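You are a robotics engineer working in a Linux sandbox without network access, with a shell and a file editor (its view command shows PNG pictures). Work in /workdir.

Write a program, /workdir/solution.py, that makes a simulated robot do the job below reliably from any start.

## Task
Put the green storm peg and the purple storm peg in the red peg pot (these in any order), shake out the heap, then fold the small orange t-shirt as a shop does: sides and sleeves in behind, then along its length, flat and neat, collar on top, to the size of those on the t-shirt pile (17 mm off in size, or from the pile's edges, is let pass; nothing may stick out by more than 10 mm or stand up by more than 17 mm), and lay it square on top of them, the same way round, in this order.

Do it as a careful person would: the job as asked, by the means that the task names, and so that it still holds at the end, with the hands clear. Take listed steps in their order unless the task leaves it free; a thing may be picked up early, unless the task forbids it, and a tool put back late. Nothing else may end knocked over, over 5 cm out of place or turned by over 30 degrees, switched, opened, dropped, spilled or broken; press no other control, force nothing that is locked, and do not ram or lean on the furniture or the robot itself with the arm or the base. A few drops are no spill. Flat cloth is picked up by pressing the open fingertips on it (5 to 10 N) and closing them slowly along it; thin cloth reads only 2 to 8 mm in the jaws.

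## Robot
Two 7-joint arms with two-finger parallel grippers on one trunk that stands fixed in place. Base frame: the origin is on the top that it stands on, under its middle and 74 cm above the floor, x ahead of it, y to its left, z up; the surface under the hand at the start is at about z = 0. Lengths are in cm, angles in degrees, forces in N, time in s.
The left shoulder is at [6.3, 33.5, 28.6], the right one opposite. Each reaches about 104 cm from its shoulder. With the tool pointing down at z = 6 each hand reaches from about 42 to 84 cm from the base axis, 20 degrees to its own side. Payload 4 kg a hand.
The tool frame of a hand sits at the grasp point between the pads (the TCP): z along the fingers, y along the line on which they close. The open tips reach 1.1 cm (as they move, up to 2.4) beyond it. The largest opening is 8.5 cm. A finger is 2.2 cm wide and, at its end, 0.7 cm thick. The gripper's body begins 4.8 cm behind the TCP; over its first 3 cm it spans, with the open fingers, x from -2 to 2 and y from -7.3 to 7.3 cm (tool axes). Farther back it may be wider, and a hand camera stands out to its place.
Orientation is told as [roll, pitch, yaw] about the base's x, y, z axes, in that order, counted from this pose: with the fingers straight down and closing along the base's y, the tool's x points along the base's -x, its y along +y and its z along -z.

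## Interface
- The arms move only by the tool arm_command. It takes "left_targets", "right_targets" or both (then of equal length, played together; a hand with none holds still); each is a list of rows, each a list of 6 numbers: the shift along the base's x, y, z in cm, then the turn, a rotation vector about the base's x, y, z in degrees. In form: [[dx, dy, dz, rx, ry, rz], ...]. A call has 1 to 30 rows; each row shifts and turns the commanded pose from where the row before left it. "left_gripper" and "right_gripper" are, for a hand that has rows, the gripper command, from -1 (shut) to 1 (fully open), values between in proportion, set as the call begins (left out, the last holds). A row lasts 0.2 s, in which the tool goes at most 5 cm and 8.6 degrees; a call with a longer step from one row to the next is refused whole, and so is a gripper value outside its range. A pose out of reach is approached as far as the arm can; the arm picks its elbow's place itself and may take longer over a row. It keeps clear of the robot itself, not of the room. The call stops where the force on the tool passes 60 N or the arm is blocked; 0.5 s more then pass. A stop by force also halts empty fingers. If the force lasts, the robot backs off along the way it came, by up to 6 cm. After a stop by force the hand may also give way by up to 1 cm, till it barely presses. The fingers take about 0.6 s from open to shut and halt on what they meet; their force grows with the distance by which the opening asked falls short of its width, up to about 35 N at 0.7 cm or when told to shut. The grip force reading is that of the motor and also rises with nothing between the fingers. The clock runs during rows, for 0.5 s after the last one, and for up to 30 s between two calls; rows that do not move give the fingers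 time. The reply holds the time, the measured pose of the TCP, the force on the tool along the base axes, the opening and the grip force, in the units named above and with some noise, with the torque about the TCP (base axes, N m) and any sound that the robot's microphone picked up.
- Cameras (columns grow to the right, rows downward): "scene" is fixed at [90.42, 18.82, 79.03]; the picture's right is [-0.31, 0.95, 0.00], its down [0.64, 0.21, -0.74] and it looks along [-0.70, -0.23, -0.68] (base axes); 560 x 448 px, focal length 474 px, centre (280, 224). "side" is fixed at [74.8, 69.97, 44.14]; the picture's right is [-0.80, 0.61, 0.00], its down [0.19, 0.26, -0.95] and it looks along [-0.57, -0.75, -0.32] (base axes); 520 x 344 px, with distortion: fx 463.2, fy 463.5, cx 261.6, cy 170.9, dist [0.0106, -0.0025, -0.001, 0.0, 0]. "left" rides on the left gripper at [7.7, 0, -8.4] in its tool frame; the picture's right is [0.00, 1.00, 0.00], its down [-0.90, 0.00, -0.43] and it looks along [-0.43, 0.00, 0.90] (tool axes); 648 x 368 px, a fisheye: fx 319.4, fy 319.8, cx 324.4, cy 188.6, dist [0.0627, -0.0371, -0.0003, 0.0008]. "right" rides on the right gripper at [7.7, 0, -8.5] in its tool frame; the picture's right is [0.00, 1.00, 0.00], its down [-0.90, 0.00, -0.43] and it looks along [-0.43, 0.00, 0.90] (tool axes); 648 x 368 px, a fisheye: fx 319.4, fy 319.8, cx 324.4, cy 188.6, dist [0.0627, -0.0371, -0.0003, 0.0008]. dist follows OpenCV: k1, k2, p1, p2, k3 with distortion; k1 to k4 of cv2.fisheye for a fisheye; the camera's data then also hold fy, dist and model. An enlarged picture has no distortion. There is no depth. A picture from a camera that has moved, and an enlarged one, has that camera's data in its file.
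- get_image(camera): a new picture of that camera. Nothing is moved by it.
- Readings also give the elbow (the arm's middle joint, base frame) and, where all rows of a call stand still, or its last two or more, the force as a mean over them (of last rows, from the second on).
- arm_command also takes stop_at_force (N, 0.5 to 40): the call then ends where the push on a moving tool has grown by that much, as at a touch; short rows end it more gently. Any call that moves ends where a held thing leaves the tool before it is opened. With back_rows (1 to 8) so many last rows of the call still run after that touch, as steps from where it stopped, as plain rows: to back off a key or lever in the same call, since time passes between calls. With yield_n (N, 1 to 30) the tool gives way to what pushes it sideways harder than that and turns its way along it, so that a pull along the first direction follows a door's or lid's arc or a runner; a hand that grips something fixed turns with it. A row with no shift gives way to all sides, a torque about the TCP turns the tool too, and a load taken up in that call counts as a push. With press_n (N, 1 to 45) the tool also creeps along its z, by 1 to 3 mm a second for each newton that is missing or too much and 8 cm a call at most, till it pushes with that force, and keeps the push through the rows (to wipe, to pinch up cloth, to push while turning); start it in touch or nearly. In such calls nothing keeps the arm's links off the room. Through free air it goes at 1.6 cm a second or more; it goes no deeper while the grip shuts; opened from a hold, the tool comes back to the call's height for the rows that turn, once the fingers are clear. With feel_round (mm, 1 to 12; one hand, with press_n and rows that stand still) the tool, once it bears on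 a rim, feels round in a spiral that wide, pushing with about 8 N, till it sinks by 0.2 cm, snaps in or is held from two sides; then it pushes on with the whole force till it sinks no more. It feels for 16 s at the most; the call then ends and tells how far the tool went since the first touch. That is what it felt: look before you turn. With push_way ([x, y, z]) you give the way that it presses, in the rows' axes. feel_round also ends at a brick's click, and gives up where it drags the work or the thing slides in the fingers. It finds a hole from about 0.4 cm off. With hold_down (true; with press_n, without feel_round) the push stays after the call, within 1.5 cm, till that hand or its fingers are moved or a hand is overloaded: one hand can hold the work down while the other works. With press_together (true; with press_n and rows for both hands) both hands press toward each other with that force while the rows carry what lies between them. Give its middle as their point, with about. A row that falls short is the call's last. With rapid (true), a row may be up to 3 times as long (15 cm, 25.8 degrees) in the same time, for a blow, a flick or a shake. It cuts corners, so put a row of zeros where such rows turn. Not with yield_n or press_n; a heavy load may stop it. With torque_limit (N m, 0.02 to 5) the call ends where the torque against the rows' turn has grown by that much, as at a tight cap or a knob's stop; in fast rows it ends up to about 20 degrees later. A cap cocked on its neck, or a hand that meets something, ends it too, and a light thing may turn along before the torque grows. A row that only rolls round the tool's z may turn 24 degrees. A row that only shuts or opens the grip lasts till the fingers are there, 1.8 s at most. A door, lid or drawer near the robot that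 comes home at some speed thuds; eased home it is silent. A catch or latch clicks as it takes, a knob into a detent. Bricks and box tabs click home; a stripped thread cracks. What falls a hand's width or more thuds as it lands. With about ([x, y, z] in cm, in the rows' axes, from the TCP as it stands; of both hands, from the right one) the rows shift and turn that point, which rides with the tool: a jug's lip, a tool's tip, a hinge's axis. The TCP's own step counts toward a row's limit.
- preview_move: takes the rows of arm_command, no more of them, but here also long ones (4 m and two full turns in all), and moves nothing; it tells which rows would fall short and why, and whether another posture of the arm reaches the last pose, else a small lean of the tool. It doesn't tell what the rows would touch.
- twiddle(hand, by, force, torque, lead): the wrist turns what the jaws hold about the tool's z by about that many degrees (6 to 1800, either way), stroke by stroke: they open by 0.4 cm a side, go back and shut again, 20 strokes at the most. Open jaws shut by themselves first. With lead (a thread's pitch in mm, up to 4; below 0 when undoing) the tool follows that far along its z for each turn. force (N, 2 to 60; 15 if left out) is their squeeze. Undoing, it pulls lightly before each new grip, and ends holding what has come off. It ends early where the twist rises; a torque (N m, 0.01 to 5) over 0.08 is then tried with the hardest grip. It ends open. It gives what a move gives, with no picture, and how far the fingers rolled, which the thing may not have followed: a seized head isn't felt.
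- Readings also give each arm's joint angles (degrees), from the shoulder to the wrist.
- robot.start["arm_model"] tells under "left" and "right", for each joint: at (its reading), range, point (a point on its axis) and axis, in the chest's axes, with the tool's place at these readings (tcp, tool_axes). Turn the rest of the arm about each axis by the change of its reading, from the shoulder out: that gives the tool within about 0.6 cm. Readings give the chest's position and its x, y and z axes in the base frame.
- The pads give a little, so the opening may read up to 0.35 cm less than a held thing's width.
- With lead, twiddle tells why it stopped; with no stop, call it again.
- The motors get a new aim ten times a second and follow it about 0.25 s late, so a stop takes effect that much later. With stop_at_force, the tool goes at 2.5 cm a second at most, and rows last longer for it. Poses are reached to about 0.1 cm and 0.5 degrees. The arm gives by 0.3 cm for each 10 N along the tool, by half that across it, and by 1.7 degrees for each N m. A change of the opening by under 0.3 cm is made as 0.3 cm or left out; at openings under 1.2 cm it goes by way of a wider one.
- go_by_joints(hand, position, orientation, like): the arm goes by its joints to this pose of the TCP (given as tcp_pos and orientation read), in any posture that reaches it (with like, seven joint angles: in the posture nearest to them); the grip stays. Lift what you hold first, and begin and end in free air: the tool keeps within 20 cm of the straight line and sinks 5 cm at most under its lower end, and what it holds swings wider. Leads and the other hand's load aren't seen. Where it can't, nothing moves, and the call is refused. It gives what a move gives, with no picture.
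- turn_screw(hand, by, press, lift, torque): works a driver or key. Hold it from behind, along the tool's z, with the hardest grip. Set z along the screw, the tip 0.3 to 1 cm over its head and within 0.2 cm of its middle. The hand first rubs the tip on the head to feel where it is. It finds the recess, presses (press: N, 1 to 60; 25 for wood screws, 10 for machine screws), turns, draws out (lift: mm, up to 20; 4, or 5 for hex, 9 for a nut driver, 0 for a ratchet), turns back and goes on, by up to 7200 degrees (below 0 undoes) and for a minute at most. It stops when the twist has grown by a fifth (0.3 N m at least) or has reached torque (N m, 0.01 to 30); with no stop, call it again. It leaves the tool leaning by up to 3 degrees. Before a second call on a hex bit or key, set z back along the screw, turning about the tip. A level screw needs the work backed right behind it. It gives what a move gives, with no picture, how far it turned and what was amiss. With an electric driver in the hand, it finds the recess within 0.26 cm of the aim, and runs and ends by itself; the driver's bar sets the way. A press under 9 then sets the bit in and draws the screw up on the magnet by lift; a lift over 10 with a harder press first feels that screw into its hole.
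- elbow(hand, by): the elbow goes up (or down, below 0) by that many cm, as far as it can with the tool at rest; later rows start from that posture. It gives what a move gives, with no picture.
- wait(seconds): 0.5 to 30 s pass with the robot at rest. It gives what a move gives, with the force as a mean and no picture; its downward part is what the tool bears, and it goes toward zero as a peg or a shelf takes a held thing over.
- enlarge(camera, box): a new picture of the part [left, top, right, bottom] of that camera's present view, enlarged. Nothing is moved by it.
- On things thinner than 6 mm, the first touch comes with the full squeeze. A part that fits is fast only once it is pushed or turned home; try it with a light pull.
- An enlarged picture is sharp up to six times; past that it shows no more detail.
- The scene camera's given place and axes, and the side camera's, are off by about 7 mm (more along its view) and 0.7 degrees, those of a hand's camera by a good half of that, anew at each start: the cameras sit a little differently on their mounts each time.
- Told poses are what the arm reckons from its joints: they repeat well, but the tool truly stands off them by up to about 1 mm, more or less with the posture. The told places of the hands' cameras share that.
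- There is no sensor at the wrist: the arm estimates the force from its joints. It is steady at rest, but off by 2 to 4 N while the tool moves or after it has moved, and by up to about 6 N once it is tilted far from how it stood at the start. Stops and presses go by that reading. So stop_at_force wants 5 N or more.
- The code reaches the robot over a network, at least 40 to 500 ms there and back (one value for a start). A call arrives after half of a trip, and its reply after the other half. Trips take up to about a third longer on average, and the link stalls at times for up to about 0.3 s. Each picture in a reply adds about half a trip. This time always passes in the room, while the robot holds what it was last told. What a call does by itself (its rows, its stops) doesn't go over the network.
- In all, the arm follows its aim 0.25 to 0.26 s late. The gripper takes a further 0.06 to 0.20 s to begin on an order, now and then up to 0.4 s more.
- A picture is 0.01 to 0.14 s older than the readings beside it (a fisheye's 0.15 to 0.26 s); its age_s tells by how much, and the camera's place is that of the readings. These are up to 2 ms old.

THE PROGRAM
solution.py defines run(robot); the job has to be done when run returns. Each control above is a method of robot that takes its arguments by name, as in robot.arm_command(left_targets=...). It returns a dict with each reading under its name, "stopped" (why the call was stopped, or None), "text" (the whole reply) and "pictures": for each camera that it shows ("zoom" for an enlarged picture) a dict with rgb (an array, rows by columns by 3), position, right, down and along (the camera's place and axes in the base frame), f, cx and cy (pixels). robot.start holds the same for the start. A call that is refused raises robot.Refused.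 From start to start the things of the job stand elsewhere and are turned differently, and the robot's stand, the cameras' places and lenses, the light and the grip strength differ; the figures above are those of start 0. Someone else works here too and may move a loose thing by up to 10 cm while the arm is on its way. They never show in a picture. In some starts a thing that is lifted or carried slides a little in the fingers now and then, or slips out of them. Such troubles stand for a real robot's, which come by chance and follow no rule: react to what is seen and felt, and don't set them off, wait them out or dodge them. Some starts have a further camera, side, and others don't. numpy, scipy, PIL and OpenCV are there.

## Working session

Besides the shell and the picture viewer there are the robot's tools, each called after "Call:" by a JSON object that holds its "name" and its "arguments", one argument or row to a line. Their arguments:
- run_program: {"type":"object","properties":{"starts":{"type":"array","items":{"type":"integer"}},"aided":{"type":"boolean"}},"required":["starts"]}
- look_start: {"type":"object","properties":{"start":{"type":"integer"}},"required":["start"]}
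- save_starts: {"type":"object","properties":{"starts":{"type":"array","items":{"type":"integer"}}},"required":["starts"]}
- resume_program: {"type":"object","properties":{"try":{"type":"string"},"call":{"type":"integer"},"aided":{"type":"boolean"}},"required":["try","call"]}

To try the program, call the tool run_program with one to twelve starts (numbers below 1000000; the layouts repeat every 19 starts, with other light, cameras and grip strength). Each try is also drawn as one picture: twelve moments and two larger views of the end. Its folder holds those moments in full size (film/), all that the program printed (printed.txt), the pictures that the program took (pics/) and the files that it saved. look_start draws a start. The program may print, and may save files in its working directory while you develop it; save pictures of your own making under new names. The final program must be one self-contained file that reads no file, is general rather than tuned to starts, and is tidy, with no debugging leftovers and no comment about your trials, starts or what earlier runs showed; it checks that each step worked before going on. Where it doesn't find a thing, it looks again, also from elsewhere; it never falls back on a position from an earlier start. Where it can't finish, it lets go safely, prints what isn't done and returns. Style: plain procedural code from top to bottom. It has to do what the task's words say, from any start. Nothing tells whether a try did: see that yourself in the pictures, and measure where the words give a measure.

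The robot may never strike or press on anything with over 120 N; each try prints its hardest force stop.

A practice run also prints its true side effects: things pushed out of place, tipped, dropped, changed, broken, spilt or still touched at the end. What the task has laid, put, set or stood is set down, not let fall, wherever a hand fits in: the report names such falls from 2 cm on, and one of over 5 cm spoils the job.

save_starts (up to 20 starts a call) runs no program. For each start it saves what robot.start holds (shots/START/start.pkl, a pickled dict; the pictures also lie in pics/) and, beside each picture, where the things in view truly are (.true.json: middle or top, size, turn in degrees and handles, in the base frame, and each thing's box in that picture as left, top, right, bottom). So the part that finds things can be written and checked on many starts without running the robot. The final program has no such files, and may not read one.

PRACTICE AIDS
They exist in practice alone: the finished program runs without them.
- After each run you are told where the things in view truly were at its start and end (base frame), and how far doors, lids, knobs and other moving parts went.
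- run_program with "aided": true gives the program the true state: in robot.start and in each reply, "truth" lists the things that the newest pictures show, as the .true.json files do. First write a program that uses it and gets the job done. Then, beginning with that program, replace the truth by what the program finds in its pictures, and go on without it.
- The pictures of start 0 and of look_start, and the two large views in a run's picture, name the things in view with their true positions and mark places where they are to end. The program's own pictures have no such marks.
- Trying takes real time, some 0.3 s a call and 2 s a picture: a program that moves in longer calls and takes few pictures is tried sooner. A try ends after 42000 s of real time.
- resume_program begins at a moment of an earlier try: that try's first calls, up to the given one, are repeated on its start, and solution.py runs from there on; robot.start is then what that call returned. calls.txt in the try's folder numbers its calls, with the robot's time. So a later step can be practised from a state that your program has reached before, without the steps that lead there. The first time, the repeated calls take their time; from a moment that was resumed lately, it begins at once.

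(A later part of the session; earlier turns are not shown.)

```bash
cd /workdir/dev; cat p1_arms.py p2_see.py
```

```text
"""Pegs into their pot; then a heaped t-shirt is shaken out, folded and laid on the pile.

Lengths are in cm, angles in degrees. Points and directions on the table are complex numbers x + iy.
"""
from contextlib import suppress
from functools import partial
from itertools import combinations

import cv2
import numpy as np
from scipy import ndimage, optimize
from scipy.spatial import cKDTree
from scipy.spatial.transform import Rotation

HANDS = ("left", "right")
SIDE = {"left": 1, "right": -1}
OTHER = {"left": "right", "right": "left"}
SHOULDER = {"left": 6 + 33j, "right": 6 - 33j}
SHOULDER_Z, UPPER_ARM, FOREARM, HAND = 28.6, 42.1, 31.4, 33.3
TIP = 2.3  # the fingertips' reach beyond the TCP
DOWN = np.diag([-1.0, 1.0, -1.0])
OPEN = 8.5

readings = {}
mounts = {hand: np.zeros(6) for hand in HANDS}
table = {}


class Setback(Exception):
    """A step did not work."""


# ---------------------------------------------------------------- arms

def unit(v):
    return v / (abs(v) + 1e-9)


def turn(degrees):
    return np.exp(1j * np.radians(degrees))


def wrap(angle):
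    return (angle + 180) % 360 - 180


def pose(point, z, yaw, lean=0j):
    """Where the fingertips are, the hand's yaw, and the way and angle that the fingers lean."""
    return np.array([point.real, point.imag, z, yaw, lean.real, lean.imag])


def spot(p):
    return p[0] + 1j * p[1]


def raised(p, by):
    return p + [0, 0, by, 0, 0, 0]


def tool_axes(p):
    lean = Rotation.from_rotvec([p[5], -p[4], 0], degrees=True)
    return (lean * Rotation.from_euler("z", p[3], degrees=True)).as_matrix() @ DOWN


def tcp(p):
    return p[:3] - TIP * tool_axes(p)[:, 2]


def easy_yaw(hand, point):
    """The yaw at which the last joint is in the middle of its range."""
    return 180 + np.angle(point - SHOULDER[hand], deg=True)


def pose_of(hand):
    axes = Rotation.from_euler("xyz", readings[hand + "_orientation"], degrees=True).as_matrix() @ DOWN
    along = axes[:, 2]
    lean = unit(spot(along)) * np.degrees(np.arctan2(abs(spot(along)), -along[2]))
    level = Rotation.from_rotvec([-lean.imag, lean.real, 0], degrees=True).as_matrix() @ axes @ DOWN
    tip = readings[hand + "_tcp_pos"] + TIP * along
    about = easy_yaw(hand, spot(tip - HAND * along)) - SIDE[hand] * readings[hand + "_joint angles"][6]
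    return pose(spot(tip), tip[2], about + wrap(np.angle(spot(level[:, 0]), deg=True) - about), lean)


def leaned(hand, p, way=None, most=60):
    """The pose, leaned along a way as little as the arm needs to get there; None if that does not help."""
    way = unit(spot(p) - SHOULDER[hand]) if way is None else way
    leans = spot(p[4:]) + way * np.array(sorted(range(-most, most + 1), key=abs))
    out, down = leans / (abs(leans) + 1e-9) * np.sin(np.radians(abs(leans))), np.cos(np.radians(abs(leans)))
    level, height = spot(p) - HAND * out - SHOULDER[hand], p[2] + HAND * down - SHOULDER_Z
    far = np.hypot(abs(level), height)
    bend = np.arccos(np.clip((FOREARM ** 2 + far ** 2 - UPPER_ARM ** 2) / (2 * FOREARM * far), -1, 1))
    rise = np.arctan2(height, abs(level)) - bend
    wrist = np.cos(rise) * (out / unit(level)).real - np.sin(rise) * down
    good = (far > 26) & (far < 71) & (abs(level) > 14) & (wrist > np.cos(np.radians(111)))
    return pose(spot(p), p[2], p[3], leans[good.argmax()]) if good.any() else None


def within_reach(hand, p):
    better = leaned(hand, p)
    return p if better is None else better


def note(reply):
    readings.update({k: v for k, v in reply.items() if k != "pictures"})
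    return reply


def jaws(width):
    return float(np.clip(2 * width / OPEN - 1, -1, 1))


def row_between(a, b):
    rotation = Rotation.from_matrix(tool_axes(b) @ tool_axes(a).T).as_rotvec(degrees=True)
    return [float(v) for v in np.r_[tcp(b) - tcp(a), rotation]]


def move(robot, ways, widths=None, step=4.4, twist=8.2, **options):
    """Take each hand through its poses, all hands in step. True if no stop cut that short."""
    last = {h: pose_of(h) for h in ways}
    wished = dict(last)
    rows = {h: [] for h in ways}
    legs = len(next(iter(ways.values())))
    for leg, pace in enumerate(np.broadcast_to(step, legs)):
        lines = {h: np.array([last[h]] + [within_reach(h, p) for p in np.linspace(wished[h], ways[h][leg], 9)[1:]]) for h in ways}
        shifts = np.diff(list(lines.values()), axis=1)
        effort = np.maximum(np.linalg.norm(shifts[..., :3], axis=2) / pace, np.linalg.norm(shifts[..., 3:], axis=2) / twist)
        clock = np.r_[0, np.cumsum(effort.max(0) + 1e-6)]
        ticks = np.linspace(0, clock[-1], int(np.ceil(clock[-1])) + 1)
        for h, line in lines.items():
            line = np.array([np.interp(ticks, clock, column) for column in line.T]).T
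            rows[h] += [row_between(a, b) for a, b in zip(line, line[1:])]
            last[h], wished[h] = line[-1], ways[h][leg]
    for first in range(0, len(rows[h]), 30):
        call = {h + "_targets": r[first:first + 30] for h, r in rows.items()}
        call.update({h + "_gripper": jaws(w) for h, w in (widths or {}).items()})
        if note(robot.arm_command(**call, **options))["stopped"]:
            return False
    return True


def arrived(goals, within=1.0):
    return all(np.linalg.norm(pose_of(h)[:3] - p[:3]) < within for h, p in goals.items())


def grip(robot, hands, width, rows=1, **options):
    call = {h + "_targets": [[0.0] * 6] * rows for h in hands}
    call.update({h + "_gripper": jaws(width) for h in hands})
    note(robot.arm_command(**call, **options))


def swing_to(robot, hand, p):
    """Go by joints, into the arm's ordinary posture."""
    angles = Rotation.from_matrix(tool_axes(p) @ DOWN).as_euler("xyz", degrees=True)
    with suppress(robot.Refused):
        note(robot.go_by_joints(hand=hand, position=tcp(p).tolist(), orientation=angles.tolist(), like=[0, 10, 0, 85, 0, 70, 0]))


def yaws_for(hand, points, closings, others=()):
    """Yaws that close the jaws along these directions at these points, easy on the wrist and with room for the camera."""
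    points = np.array(points)
    yaws = np.degrees(np.unwrap(np.angle(closings))) - 90
    obstacles = np.array([0j, *SHOULDER.values(), *others])

    def cost(choice):
        room = abs((points - 8 * turn(choice))[:, None] - obstacles).min()
        return abs(choice - easy_yaw(hand, points)).max() + 25 * max(0, 13 - room)

    return min((yaws + 180 * k for k in range(-1, 5)), key=cost)


# ---------------------------------------------------------------- cameras

PX = 5  # pixels per cm in views from above
CORNER = -4 - 62j
GRID = CORNER + (np.arange(78 * PX)[:, None] + 1j * np.arange(140 * PX)) / PX

# Hue range, least saturation.
ORANGE, YELLOW, RED = (6, 17, 105), (19, 34, 100), (168, 185, 100)
PEGS = {"green": (45, 82, 65), "purple": (122, 160, 55)}


def remounted(cam, fix):
    axes = np.array([cam["right"], cam["down"], cam["along"]])
    right, down, along = Rotation.from_rotvec(fix[3:], degrees=True).as_matrix() @ axes
    return dict(cam, position=cam["position"] + fix[:3] @ axes, right=right, down=down, along=along)


def picture(robot, hand):
    return remounted(robot.get_image(camera=hand)["pictures"][hand], mounts[hand])


def lens(cam, angle):
    if "dist" not in cam:
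        return np.tan(angle) / (angle + 1e-9)
    return 1 + sum(k * angle ** (2 * n + 2) for n, k in enumerate(cam["dist"]))


def project(cam, points, z):
    d = np.stack([points.real, points.imag, np.full(points.shape, z)], -1) - cam["position"]
    off = d @ cam["right"] + 1j * (d @ cam["down"])
    angle = np.arctan2(abs(off), d @ cam["along"])
    off = unit(off) * np.where(angle < 1.3, angle * lens(cam, angle), 99)
    return np.float32(cam["cx"] + cam["f"] * off.real), np.float32(cam["cy"] + cam.get("fy", cam["f"]) * off.imag)


def rays(cam, pixels):
    off = (pixels[:, 0] - cam["cx"]) / cam["f"] + 1j * (pixels[:, 1] - cam["cy"]) / cam["fy"]
    angle = abs(off)
    for _ in range(6):
        angle = abs(off) / lens(cam, angle)
    off = unit(off) * np.sin(angle)
    return np.c_[off.real, off.imag, np.cos(angle)] @ np.array([cam["right"], cam["down"], cam["along"]])


def from_above(cam, z):
    """The picture redrawn as a map of the level z."""
    return cv2.remap(cam["rgb"], *project(cam, GRID, z), cv2.INTER_LINEAR)


def ray_gap(a, b, in_a, in_b):
    """By what angle the rays of matched pixels in two pictures miss each other."""
    line = b["position"] - a["position"]
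    ray_b = rays(b, in_b)
    across_a, across_b = np.cross(line, rays(a, in_a)), np.cross(line, ray_b)
    return np.degrees((across_a * ray_b).sum(1) / np.sqrt((across_a ** 2 + across_b ** 2).sum(1)))


def calibrate(views):
    """Find how the hand cameras sit on their mounts, from features that several views share."""
    sift = cv2.SIFT_create(contrastThreshold=0.015)
    features = []
    for _, cam in views:
        grey = cv2.cvtColor(cam["rgb"], cv2.COLOR_RGB2GRAY)
        points, looks = sift.detectAndCompute(grey[:len(grey) * 2 // 3 - 10], None)  # above the fingers
        features.append((np.array([p.pt for p in points]), looks))
    pairs = []
    for i, j in combinations(range(len(views)), 2):
        if min(len(features[i][0]), len(features[j][0])) < 10:
            continue
        best = cv2.BFMatcher().knnMatch(features[i][1], features[j][1], k=2)
        best = [a for a, b in best if a.distance < 0.8 * b.distance]
        in_i, in_j = features[i][0][[m.queryIdx for m in best]], features[j][0][[m.trainIdx for m in best]]
        near = abs(ray_gap(views[i][1], views[j][1], in_i, in_j)) < 1.5
        pairs.append((i, j, in_i[near], in_j[near]))

    def gaps(fixes):
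        cams = [remounted(cam, fixes[:6] if hand == "left" else fixes[6:]) for hand, cam in views]
        return np.concatenate([ray_gap(cams[i], cams[j], a, b) for i, j, a, b in pairs] + [0.1 * fixes] * 6)

    fixes = np.zeros(12)
    for scale in (0.5, 0.1):
        fixes = optimize.least_squares(gaps, fixes, loss="cauchy", f_scale=scale).x
    mounts.update(left=fixes[:6], right=fixes[6:])


# ---------------------------------------------------------------- shapes

def disc(radius):
    return cv2.getStructuringElement(cv2.MORPH_ELLIPSE, (2 * int(radius * PX) + 1,) * 2)


def grown(mask, radius):
    return cv2.dilate(np.uint8(mask), disc(radius)) > 0


def closed(mask, radius):
    return cv2.morphologyEx(np.uint8(mask), cv2.MORPH_CLOSE, disc(radius)) > 0


def coloured(view, colour):
    low, high, saturation = colour
    h, s, v = cv2.split(cv2.cvtColor(view, cv2.COLOR_RGB2HSV).astype(np.int16))
    return ((h - low) % 180 <= high - low) & (s > saturation) & (v > 20)


def blob(mask, thinnest):
    """The largest patch that is somewhere at least so thick, without its holes."""
    count, labels, stats, _ = cv2.connectedComponentsWithStats(cv2.morphologyEx(np.uint8(mask), cv2.MORPH_OPEN, disc(thinnest / 2)))
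    core = labels == 1 + stats[1:, cv2.CC_STAT_AREA].argmax() if count > 1 else labels > 0
    return ndimage.binary_fill_holes(mask & grown(core, thinnest * 0.6))


def area(mask):
    return mask.sum() / PX ** 2


def evenly(corners, gap=0.5):
    """Points at even gaps along a closed line."""
    line = np.r_[corners, corners[0]]
    gone = np.r_[0, np.cumsum(abs(np.diff(line)))]
    return np.interp(np.linspace(0, gone[-1], round(gone[-1] / gap), endpoint=False), gone, line)


def course(line):
    return unit(np.roll(line, -1) - np.roll(line, 1))


def outline(mask):
    """The mask's border, anticlockwise."""
    border = max(cv2.findContours(np.uint8(mask), cv2.RETR_EXTERNAL, cv2.CHAIN_APPROX_NONE)[0], key=len)[:, 0]
    line = ndimage.gaussian_filter1d(GRID[border[:, 1], border[:, 0]], 1.5, mode="wrap")
    line = line if (line.conj() * np.roll(line, -1)).imag.sum() > 0 else line[::-1]
    return evenly(line - 0.5j / PX * course(line))


def flat(points):
    return np.c_[points.real, points.imag]


def box(points):
    """Middle, long direction, length and width of the least rectangle round the points."""
    (x, y), (a, b), angle = cv2.minAreaRect(np.float32(flat(points)))
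    return x + 1j * y, turn(angle + 90 * (a < b)), max(a, b), min(a, b)


def align(shape, points, weights):
    """The origin and heading that lay the shape's points best on their partners."""
    a, b = np.average(shape, weights=weights), np.average(points, weights=weights)
    heading = unit((weights * (points - b) * (shape - a).conj()).sum())
    return b - heading * a, heading


def fit(shape, border, origin, heading):
    """Lay a shape's outline on a border, heeding the parts that match; gives origin, heading and each point's miss."""
    tree = cKDTree(flat(border))
    for scale in np.geomspace(3, 0.5, 40):
        miss, nearest = tree.query(flat(origin + heading * shape))
        origin, heading = align(shape, border[nearest], 1 / (1 + (miss / scale) ** 2) ** 2)
    return origin, heading, miss


# ---------------------------------------------------------------- things

POT_RIM, POT_RADIUS, PILE_TOP = 6.4, 5.1, 6.3


def find_table_edge(cam):
    profile = np.median(from_above(cam, 0)[:, abs(GRID[0].imag - 8) < 22], axis=1)
    change = np.linalg.norm(profile[4:] - profile[:-4], axis=1)
    x = GRID[2:-2, 0].real
    return x[((change > 14) & (x > 48)).argmax()] + 0.3


def find_tray_side(cam, pot):
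    """How far to the left the pot and what it stands on reach."""
    view = from_above(cam, 0.8)
    tint = cv2.GaussianBlur(cv2.cvtColor(view, cv2.COLOR_RGB2LAB), (5, 5), 0)[..., 1:].astype(float)
    near = (abs(GRID - pot) < 30) & (GRID.real > 13) & (GRID.real < table["edge"] - 1) & ~grown(coloured(view, ORANGE), 1)
    bare = np.median(tint[near & (GRID.imag > pot.imag)], axis=0)
    labels, _ = ndimage.label(cv2.morphologyEx(np.uint8(near & (np.linalg.norm(tint - bare, axis=-1) > 7)), cv2.MORPH_OPEN, disc(0.6)))
    tray = np.isin(labels, labels[abs(GRID - pot) < POT_RADIUS]) & (labels > 0)
    return np.max(GRID[tray].imag, initial=pot.imag + POT_RADIUS)


def find_pot(cam, region):
    """The middle of the pot, from the far half of its rim; on the near side the wall shows too."""
    points = GRID[blob(ndimage.binary_fill_holes(closed(coloured(from_above(cam, POT_RIM), RED) & region, 1.5)), 1.5)]
    if len(points) < 55 * PX ** 2:
        return None
    ways = unit(points.mean() - spot(cam["position"])) * turn(np.linspace(-100, 100, 25))
    extents = (points[:, None] / ways).real.max(0) - POT_RADIUS
    best = optimize.least_squares(lambda middle: flat(ways) @ middle - extents, flat(points).mean(0), loss="cauchy", f_scale=0.15)
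    return spot(best.x) if np.median(abs(best.fun)) < 0.3 else None


def find_peg(name, cam, region):
    """Middle, long direction and length of what shows of a peg."""
    mask = blob(closed(coloured(from_above(cam, 1.5), PEGS[name]) & region, 0.9), 0.8)
    return box(GRID[mask])[:3] if 2 < area(mask) < 28 else None


def find_pile(cam, region):
    """Middle of the pile's top shirt, the direction of its collar, its length and width."""
    mask = blob(coloured(from_above(cam, PILE_TOP - 0.8), YELLOW) & region, 3)
    if area(mask) < 300:
        return None
    middle, heading, length, width = box(outline(mask))
    own = (GRID[mask] - middle) / heading
    collar = np.sign((own.real < 2 - length / 2).sum() - (own.real > length / 2 - 2).sum())  # the neck leaves its end emptier
    return middle, heading * (collar or 1), length + 0.6, width + 0.6  # with the rounded rim


def find_cloth(cam, z=0.3):
    mask = blob(coloured(from_above(cam, z), ORANGE), 1.6)
    if area(mask) < 60:
        raise Setback("the shirt is not in view")
    return mask


def shows_print(cam, mask):
    return area(blob(mask & ~coloured(from_above(cam, 0.3), ORANGE), 1.5)) > 12


# The shirt's left half, from the middle of the neck to the middle of the hem; the collar points along +1.
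HALF = np.array([-1.3, -1.1 + 3j, 5.3j, -0.9 + 6.4j, -4.5 + 13.8j, -11.2 + 24.6j, -19.1 + 19.4j, -17.9 + 16j, -43 + 15.2j, -43])
SLEEVE_TOP, SLEEVE_LOW, ARMPIT, HEM_CORNER = HALF[5:9]
LENGTH = 43
SHIRT = evenly(np.r_[HALF, HALF[-2:0:-1].conj()])


def find_neck(border):
    """The border's point in the middle of the neck, the collar's direction, and by what angle the border's course differs there."""
    steps = np.arange(-26, 27)
    apart = course(border)[(np.arange(len(border))[:, None] + steps) % len(border)] / course(SHIRT)[steps]
    headings = unit(apart.mean(1))
    misfits = np.angle(apart / headings[:, None], deg=True).std(1)
    k = misfits.argmin()
    return k, headings[k], misfits[k]
```

```bash
cd /workdir/dev; cat p3_pegs.py; cat dbg.py var.py r_all.py
```

```text
# ---------------------------------------------------------------- looking round

def glance(robot, goals, width=OPEN):
    """Bring empty hands to rest at these poses, and unwind an arm whose joints have wandered."""
    goals = {h: within_reach(h, p) for h, p in goals.items()}
    move(robot, {h: [p, p, p] for h, p in goals.items()}, {h: width for h in goals}, step=8, twist=15, rapid=True)
    for hand, goal in goals.items():
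        if not arrived({hand: goal}) or np.abs(readings[hand + "_joint angles"][:5:2]).max() > 100:
            swing_to(robot, hand, goal)


def survey(robot):
    swing_to(robot, "left", pose(40 + 35j, 38, 150))
    swing_to(robot, "right", pose(40 - 25j, 38, 210))
    views = []
    for left, right in ((pose(35 + 45j, 30, 110, 10j), pose(32 - 22j, 30, 260, -10j)),
                        (pose(45 + 35j, 33, 220, 10), pose(45 - 5j, 33, 130)),
                        (pose(40 + 12j, 30, 90, -5j), pose(42 - 30j, 36, 170, -12)),
                        (pose(32 + 22j, 48, 180, 14), pose(32 - 15j, 48, 180, 14))):
        glance(robot, {"left": left, "right": right})
        views += [(h, picture(robot, h)) for h in HANDS]
    calibrate(views)
    table["edge"] = max(find_table_edge(remounted(cam, mounts[h])) for h, cam in views[-2:])


def take_stock(robot, needed, pegs=()):
    """Find things on the table with both hands' cameras; what both see in the same place is not on the floor."""
    things = {"pile": (find_pile, YELLOW, PILE_TOP), "pot": (find_pot, RED, POT_RIM)}
    things.update({name: (partial(find_peg, name), colour, 1.5) for name, colour in PEGS.items()})
    wanted, seen = [*needed, *pegs], set()
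    for name in pegs:
        table.pop(name, None)
    for shift in (0, 6 - 14j, 4 + 14j, -4 - 6j):
        glance(robot, {"left": pose(32 + 22j + shift, 48, 180, 14), "right": pose(32 - 15j + shift, 48, 180, 14)})
        cams = [picture(robot, h) for h in HANDS]
        for name in wanted:
            finder, colour, z = things[name]
            both = np.logical_and(*[grown(coloured(from_above(cam, z), colour), 1.5) for cam in cams]) & around(0, np.inf)
            if name in PEGS and "pile" in table:
                both &= ~around(table["pile"][0], 20)
            for cam in sorted(cams, key=lambda cam: -abs(GRID[both] - spot(cam["position"])).sum()):
                found = finder(cam, grown(both, 3))
                if found is not None:
                    table[name] = found
                    seen.add(name)
        if len(seen) == len(wanted):
            return
    for name in needed:
        if name not in seen:
            raise Setback(f"the {name} was not found")


def around(point, radius=16):
    return (abs(GRID - point) < radius) & (GRID.real < table["edge"] + 2)


def let_go(robot):
    """Set down what the hands hold, where they are, and lift them clear."""
    for hand in HANDS:
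        if (holds_peg(hand) or 0.05 < readings[hand + "_grip_width"] < 0.8) and around(spot(pose_of(hand)), 1).any():
            move(robot, {hand: [raised(pose_of(hand), 0.8 - pose_of(hand)[2])]}, step=1, stop_at_force=8)
    grip(robot, HANDS, 2.5)
    move(robot, {h: [raised(pose_of(h), max(0, 16 - pose_of(h)[2]))] for h in HANDS}, step=3)


# ---------------------------------------------------------------- pegs

def holds_peg(hand):
    return 1.2 < readings[hand + "_grip_width"] < 2.3


def over_pot(hand, z):
    """The pose that reaches the pot's floor, raised to this height."""
    return raised(within_reach(hand, pose(table["pot"], 0, easy_yaw(hand, table["pot"]))), z)


def peg_in_pot(robot, hand, name):
    pot = table["pot"]
    glance(robot, {hand: pose(pot - 3 * unit(pot - SHOULDER[hand]), 26, easy_yaw(hand, pot))})
    cam = picture(robot, hand)
    pot = find_pot(cam, around(pot)) or pot
    return area(coloured(from_above(cam, 3), PEGS[name]) & around(pot, POT_RADIUS - 0.5)) > 2


def way_to_room(cam, name, peg, along):
    """Which way the peg has to go for the jaws to fit round it; 0 if they do."""
    other = next(colour for key, colour in PEGS.items() if key != name)
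    near = (GRID[coloured(from_above(cam, 1.5), other)] - peg) / along
    near = near[(abs(near.real) < 1.4) & (abs(near.imag) < 2.6)]
    if len(near) > 0.3 * PX ** 2:
        return -1j * along * np.sign(near.imag.mean())
    return unit(peg - table["pot"]) * (abs(peg + np.array([4.5j, -4.5j]) * along - table["pot"]).min() < POT_RADIUS)


def slide_peg(robot, hand, peg, way):
    yaw = yaws_for(hand, [peg], [1j * way])[0]
    move(robot, {hand: [pose(peg, 12, yaw), pose(peg, 2.6, yaw)]}, {hand: 0}, step=[4, 2])
    grip(robot, [hand], 0, 2, press_n=6)
    move(robot, {hand: [pose(peg + 2.5 * way, pose_of(hand)[2], yaw)]}, step=0.5, press_n=6)
    move(robot, {hand: [raised(pose_of(hand), 10)]}, step=3)


def take_peg(robot, hand, name):
    peg, along, _ = table[name]
    yaw = yaws_for(hand, [peg], [1j * along])[0]
    for height in (20, 14, 14, 14, 14, 14):
        # The hand leans as it will have to in the pot, so that the peg comes down level.
        lean = spot(over_pot(hand, 0)[4:]) * turn(yaw - over_pot(hand, 0)[3])
        move(robot, {hand: [pose(peg, height, yaw, lean)] * 3}, {hand: 3.4})
        cam = picture(robot, hand)
        found = find_peg(name, cam, around(peg))
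        if found is None:
            break
        before, (peg, along, _) = peg, found
        yaw += wrap(2 * (np.angle(along, deg=True) - yaw)) / 2
        if height > 14 or abs(peg - before) > 1.5:
            continue
        way = way_to_room(cam, name, peg, along)
        if way:
            slide_peg(robot, hand, peg, way)
            continue
        at_peg = pose(peg, 0.7 + 1.1 * np.sin(np.radians(abs(lean))), yaw, lean)
        move(robot, {hand: [raised(at_peg, 5)]})
        move(robot, {hand: [at_peg]}, step=1, stop_at_force=8)
        if pose_of(hand)[2] < 1.9:
            grip(robot, [hand], 1.0)
        if move(robot, {hand: [raised(at_peg, 9)] * 3}, step=3) and holds_peg(hand):
            return
    raise Setback(f"the {name} peg is not in the jaws")


def put_peg(robot, hand):
    """From beside the pot, where it is in plain view, carry the peg over its rim and set it down."""
    beside = pose_of(hand)
    for _ in range(3):
        pot = find_pot(picture(robot, hand), around(table["pot"]))
        if pot is not None:
            table["pot"] = pot
            if not (holds_peg(hand) and move(robot, {hand: [over_pot(hand, 9), over_pot(hand, 7.5)]}, step=3)):
                raise Setback("a peg was lost on the way")
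            move(robot, {hand: [over_pot(hand, 2.1)]}, step=0.5, stop_at_force=7)
            red = coloured(picture(robot, hand)["rgb"], RED)
            sides = [half.mean() for half in np.array_split(red, 2, axis=1)]
            if pose_of(hand)[2] < 4.3 and min(sides) > 0.04:
                grip(robot, [hand], 2.5)
                move(robot, {hand: [over_pot(hand, 10)]}, step=3)
                return
            move(robot, {hand: [over_pot(hand, 9), beside]}, step=3)
        beside = pose(table["pot"] + 15, beside[2] + 6, yaws_for(hand, [table["pot"] + 15], [1])[0])
        move(robot, {hand: [beside] * 3}, step=3)
    raise Setback("the pot was not found with the peg in hand")


def pot_pegs(robot):
    """Returns the pegs that are still out of the pot."""
    left = list(PEGS)
    for _ in range(7):
        try:
            take_stock(robot, ("pile", "pot"), left)
            away = {name: abs(table[name][0] - table["pot"]) if name in table else 0 for name in left}
            name = max(left, key=away.get)
            hand = "right" if table["pot"].imag < 10 else "left"
            if away[name] > POT_RADIUS - 1:
                glance(robot, {OTHER[hand]: pose(36 + 36j * SIDE[OTHER[hand]], 40, 180)})
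                take_peg(robot, hand, name)
                put_peg(robot, hand)
            if peg_in_pot(robot, hand, name):
                left.remove(name)
        except (Setback, robot.Refused) as trouble:
            print("Trying again:", trouble)
            let_go(robot)
        if not left:
            break
    return left

import time, os, builtins, traceback
T0 = time.time()
START = int(os.getcwd().split("start")[-1].split("_")[0]) if "start" in os.getcwd() else 0
RUN = int(os.getcwd().split("/")[-1][:3]) if "start" in os.getcwd() else 0
def print(*a):
    with open('log.txt', 'a') as f: builtins.print(*[np.round(x, 1) if isinstance(x, (float, complex, np.ndarray)) else x for x in a], file=f)
def truth(name):
    for t in readings.get("truth", []):
        if name in t["name"]: return t
class Logged:
    def __init__(s, r): s.r, s.start, s.Refused, s.n = r, r.start, r.Refused, 0
    def __getattr__(s, name):
        def call(**k):
            import inspect
            r = getattr(s.r, name)(**k); s.n += 1
            who = "/".join(f"{f.function}" for f in inspect.stack(0)[1:5][::-1] if f.function not in ("run", "<module>", "<listcomp>", "main"))
            if name in ("get_image", "enlarge"):
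                if "truth" in r: readings["truth"] = r["truth"]
                t = truth("orange")
                p = truth("red peg pot"); q = truth("yellow")
                print(s.n, who, k["camera"], *([] if not p else ["pot", p["centre"][:2], p.get("tilt")]), *([] if not q else ["pile", q["centre"], q.get("yaw")]), *([] if not t else ["own", t["own_corners"], "neck", t["neck"], "open", t["lies_open"], "top", t["top_z"], {a: b for a, b in t.items() if a not in ("own_corners", "neck", "lies_open", "top_z", "name", "box", "centre", "corners")} or ""]))
                return r
            note(r)
            odd = [l[:150] for l in r["text"].split("\n") if any(w in l for w in ("reach", "sound", "short", "meet"))]
            hs = [h for h in HANDS if h + "_targets" in k or k.get("hand") == h]
            print(s.n, who, "t", r["time_s"], "real", round(time.time() - T0), r["stopped"] or "", odd or "", *[
                f'{h[0].upper()}{np.round(pose_of(h), 1).tolist()} w{r[h + "_grip_width"]} F{np.round(r[h + "_wrist_force"]).astype(int).tolist()} q{np.round(r[h + "_joint angles"]).astype(int).tolist()}'.replace(", ", ",").replace(".0,", ",") for h in hs])
            return r
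        return call
def snap(robot, point, size=70, z=2):
    if "scene" not in robot.start["pictures"]:
        robot.start["pictures"]["scene"] = robot.get_image(camera="scene")["pictures"]["scene"]
    cam = robot.start["pictures"]["scene"]
    d = np.array([point.real, point.imag, z]) - cam["position"]
    u, v = cam["cx"] + cam["f"] * (d @ cam["right"]) / (d @ cam["along"]), cam["cy"] + cam["f"] * (d @ cam["down"]) / (d @ cam["along"])
    r = size / 2 * cam["f"] / (d @ cam["along"])
    H, W = cam["rgb"].shape[:2]
    with suppress(robot.Refused):
        robot.enlarge(camera="scene", box=[int(max(0, u - r)), int(max(0, v - r * .7)), int(min(W, u + r)), int(min(H, v + r * .7))])
_release, _look = release, look
def release(robot, hands, *a):
    snap(robot, 35 + 1j * np.mean([pose_of(h)[1] for h in hands]), 60)
    _release(robot, hands, *a)
def look(robot, y):
    cam = _look(robot, y)
    snap(robot, 35 + 1j * y, 60)
    return cam
def peek(robot):
    if V.get("peek"):
        for h in HANDS: robot.get_image(camera=h)
_relief = relief
def relief(cams, points, base):
    z, q = _relief(cams, points, base)
    n = len([f for f in os.listdir(".") if f.startswith("rel_")])
    view = [cv2.remap(c["rgb"], *project(c, points, base + 1.2), cv2.INTER_LINEAR) for c in cams]
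    np.savez_compressed(f"rel_{n:02d}.npz", z=z.astype(np.float16), q=q.astype(np.float16), view=np.array(view), base=base, t=readings["time_s"], pile=np.array(table["pile"]))
    return z, q
RESUMED = "011"
VARIANTS = [dict(), dict(lean=15, brush=5, tilt=7), dict(hem=11.3, take=3, outer=0.8, brush=6, force=12)]
BYRUN = {}


BASE = dict(hem=10.6, take=2.7, outer=0.3, tilt=4, force=10, past=0.5, early=1, low=1.6, lean=0, brush=4, attempts=2)
V = dict(BASE, **(BYRUN[RUN] if RUN in BYRUN else VARIANTS[START // 19 % len(VARIANTS)]))


def shelve_shirt(robot):
    """Gives what is amiss at the end."""
    for attempt in range(V["attempts"]):
        try:
            if attempt:
                fetch(robot)
            find_room(robot)
            print("STATE", repr(table), repr({h: m.round(3).tolist() for h, m in mounts.items()}))
            y = fold_sides(robot, *spread(robot))
            lay_on_pile(robot, y, fold_hem(robot, y))
            faults = press_flat(robot)
        except (Setback, robot.Refused) as trouble:
            faults = [str(trouble)]
            put_back(robot)
        if not faults:
            break
        print("The shirt is not right:", "; ".join(faults))
    return faults


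def run(robot):
    robot = Logged(robot)
    note(robot.start)
    print(V)
    survey(robot)
    print("left out", pot_pegs(robot))
    print("END", shelve_shirt(robot))
```

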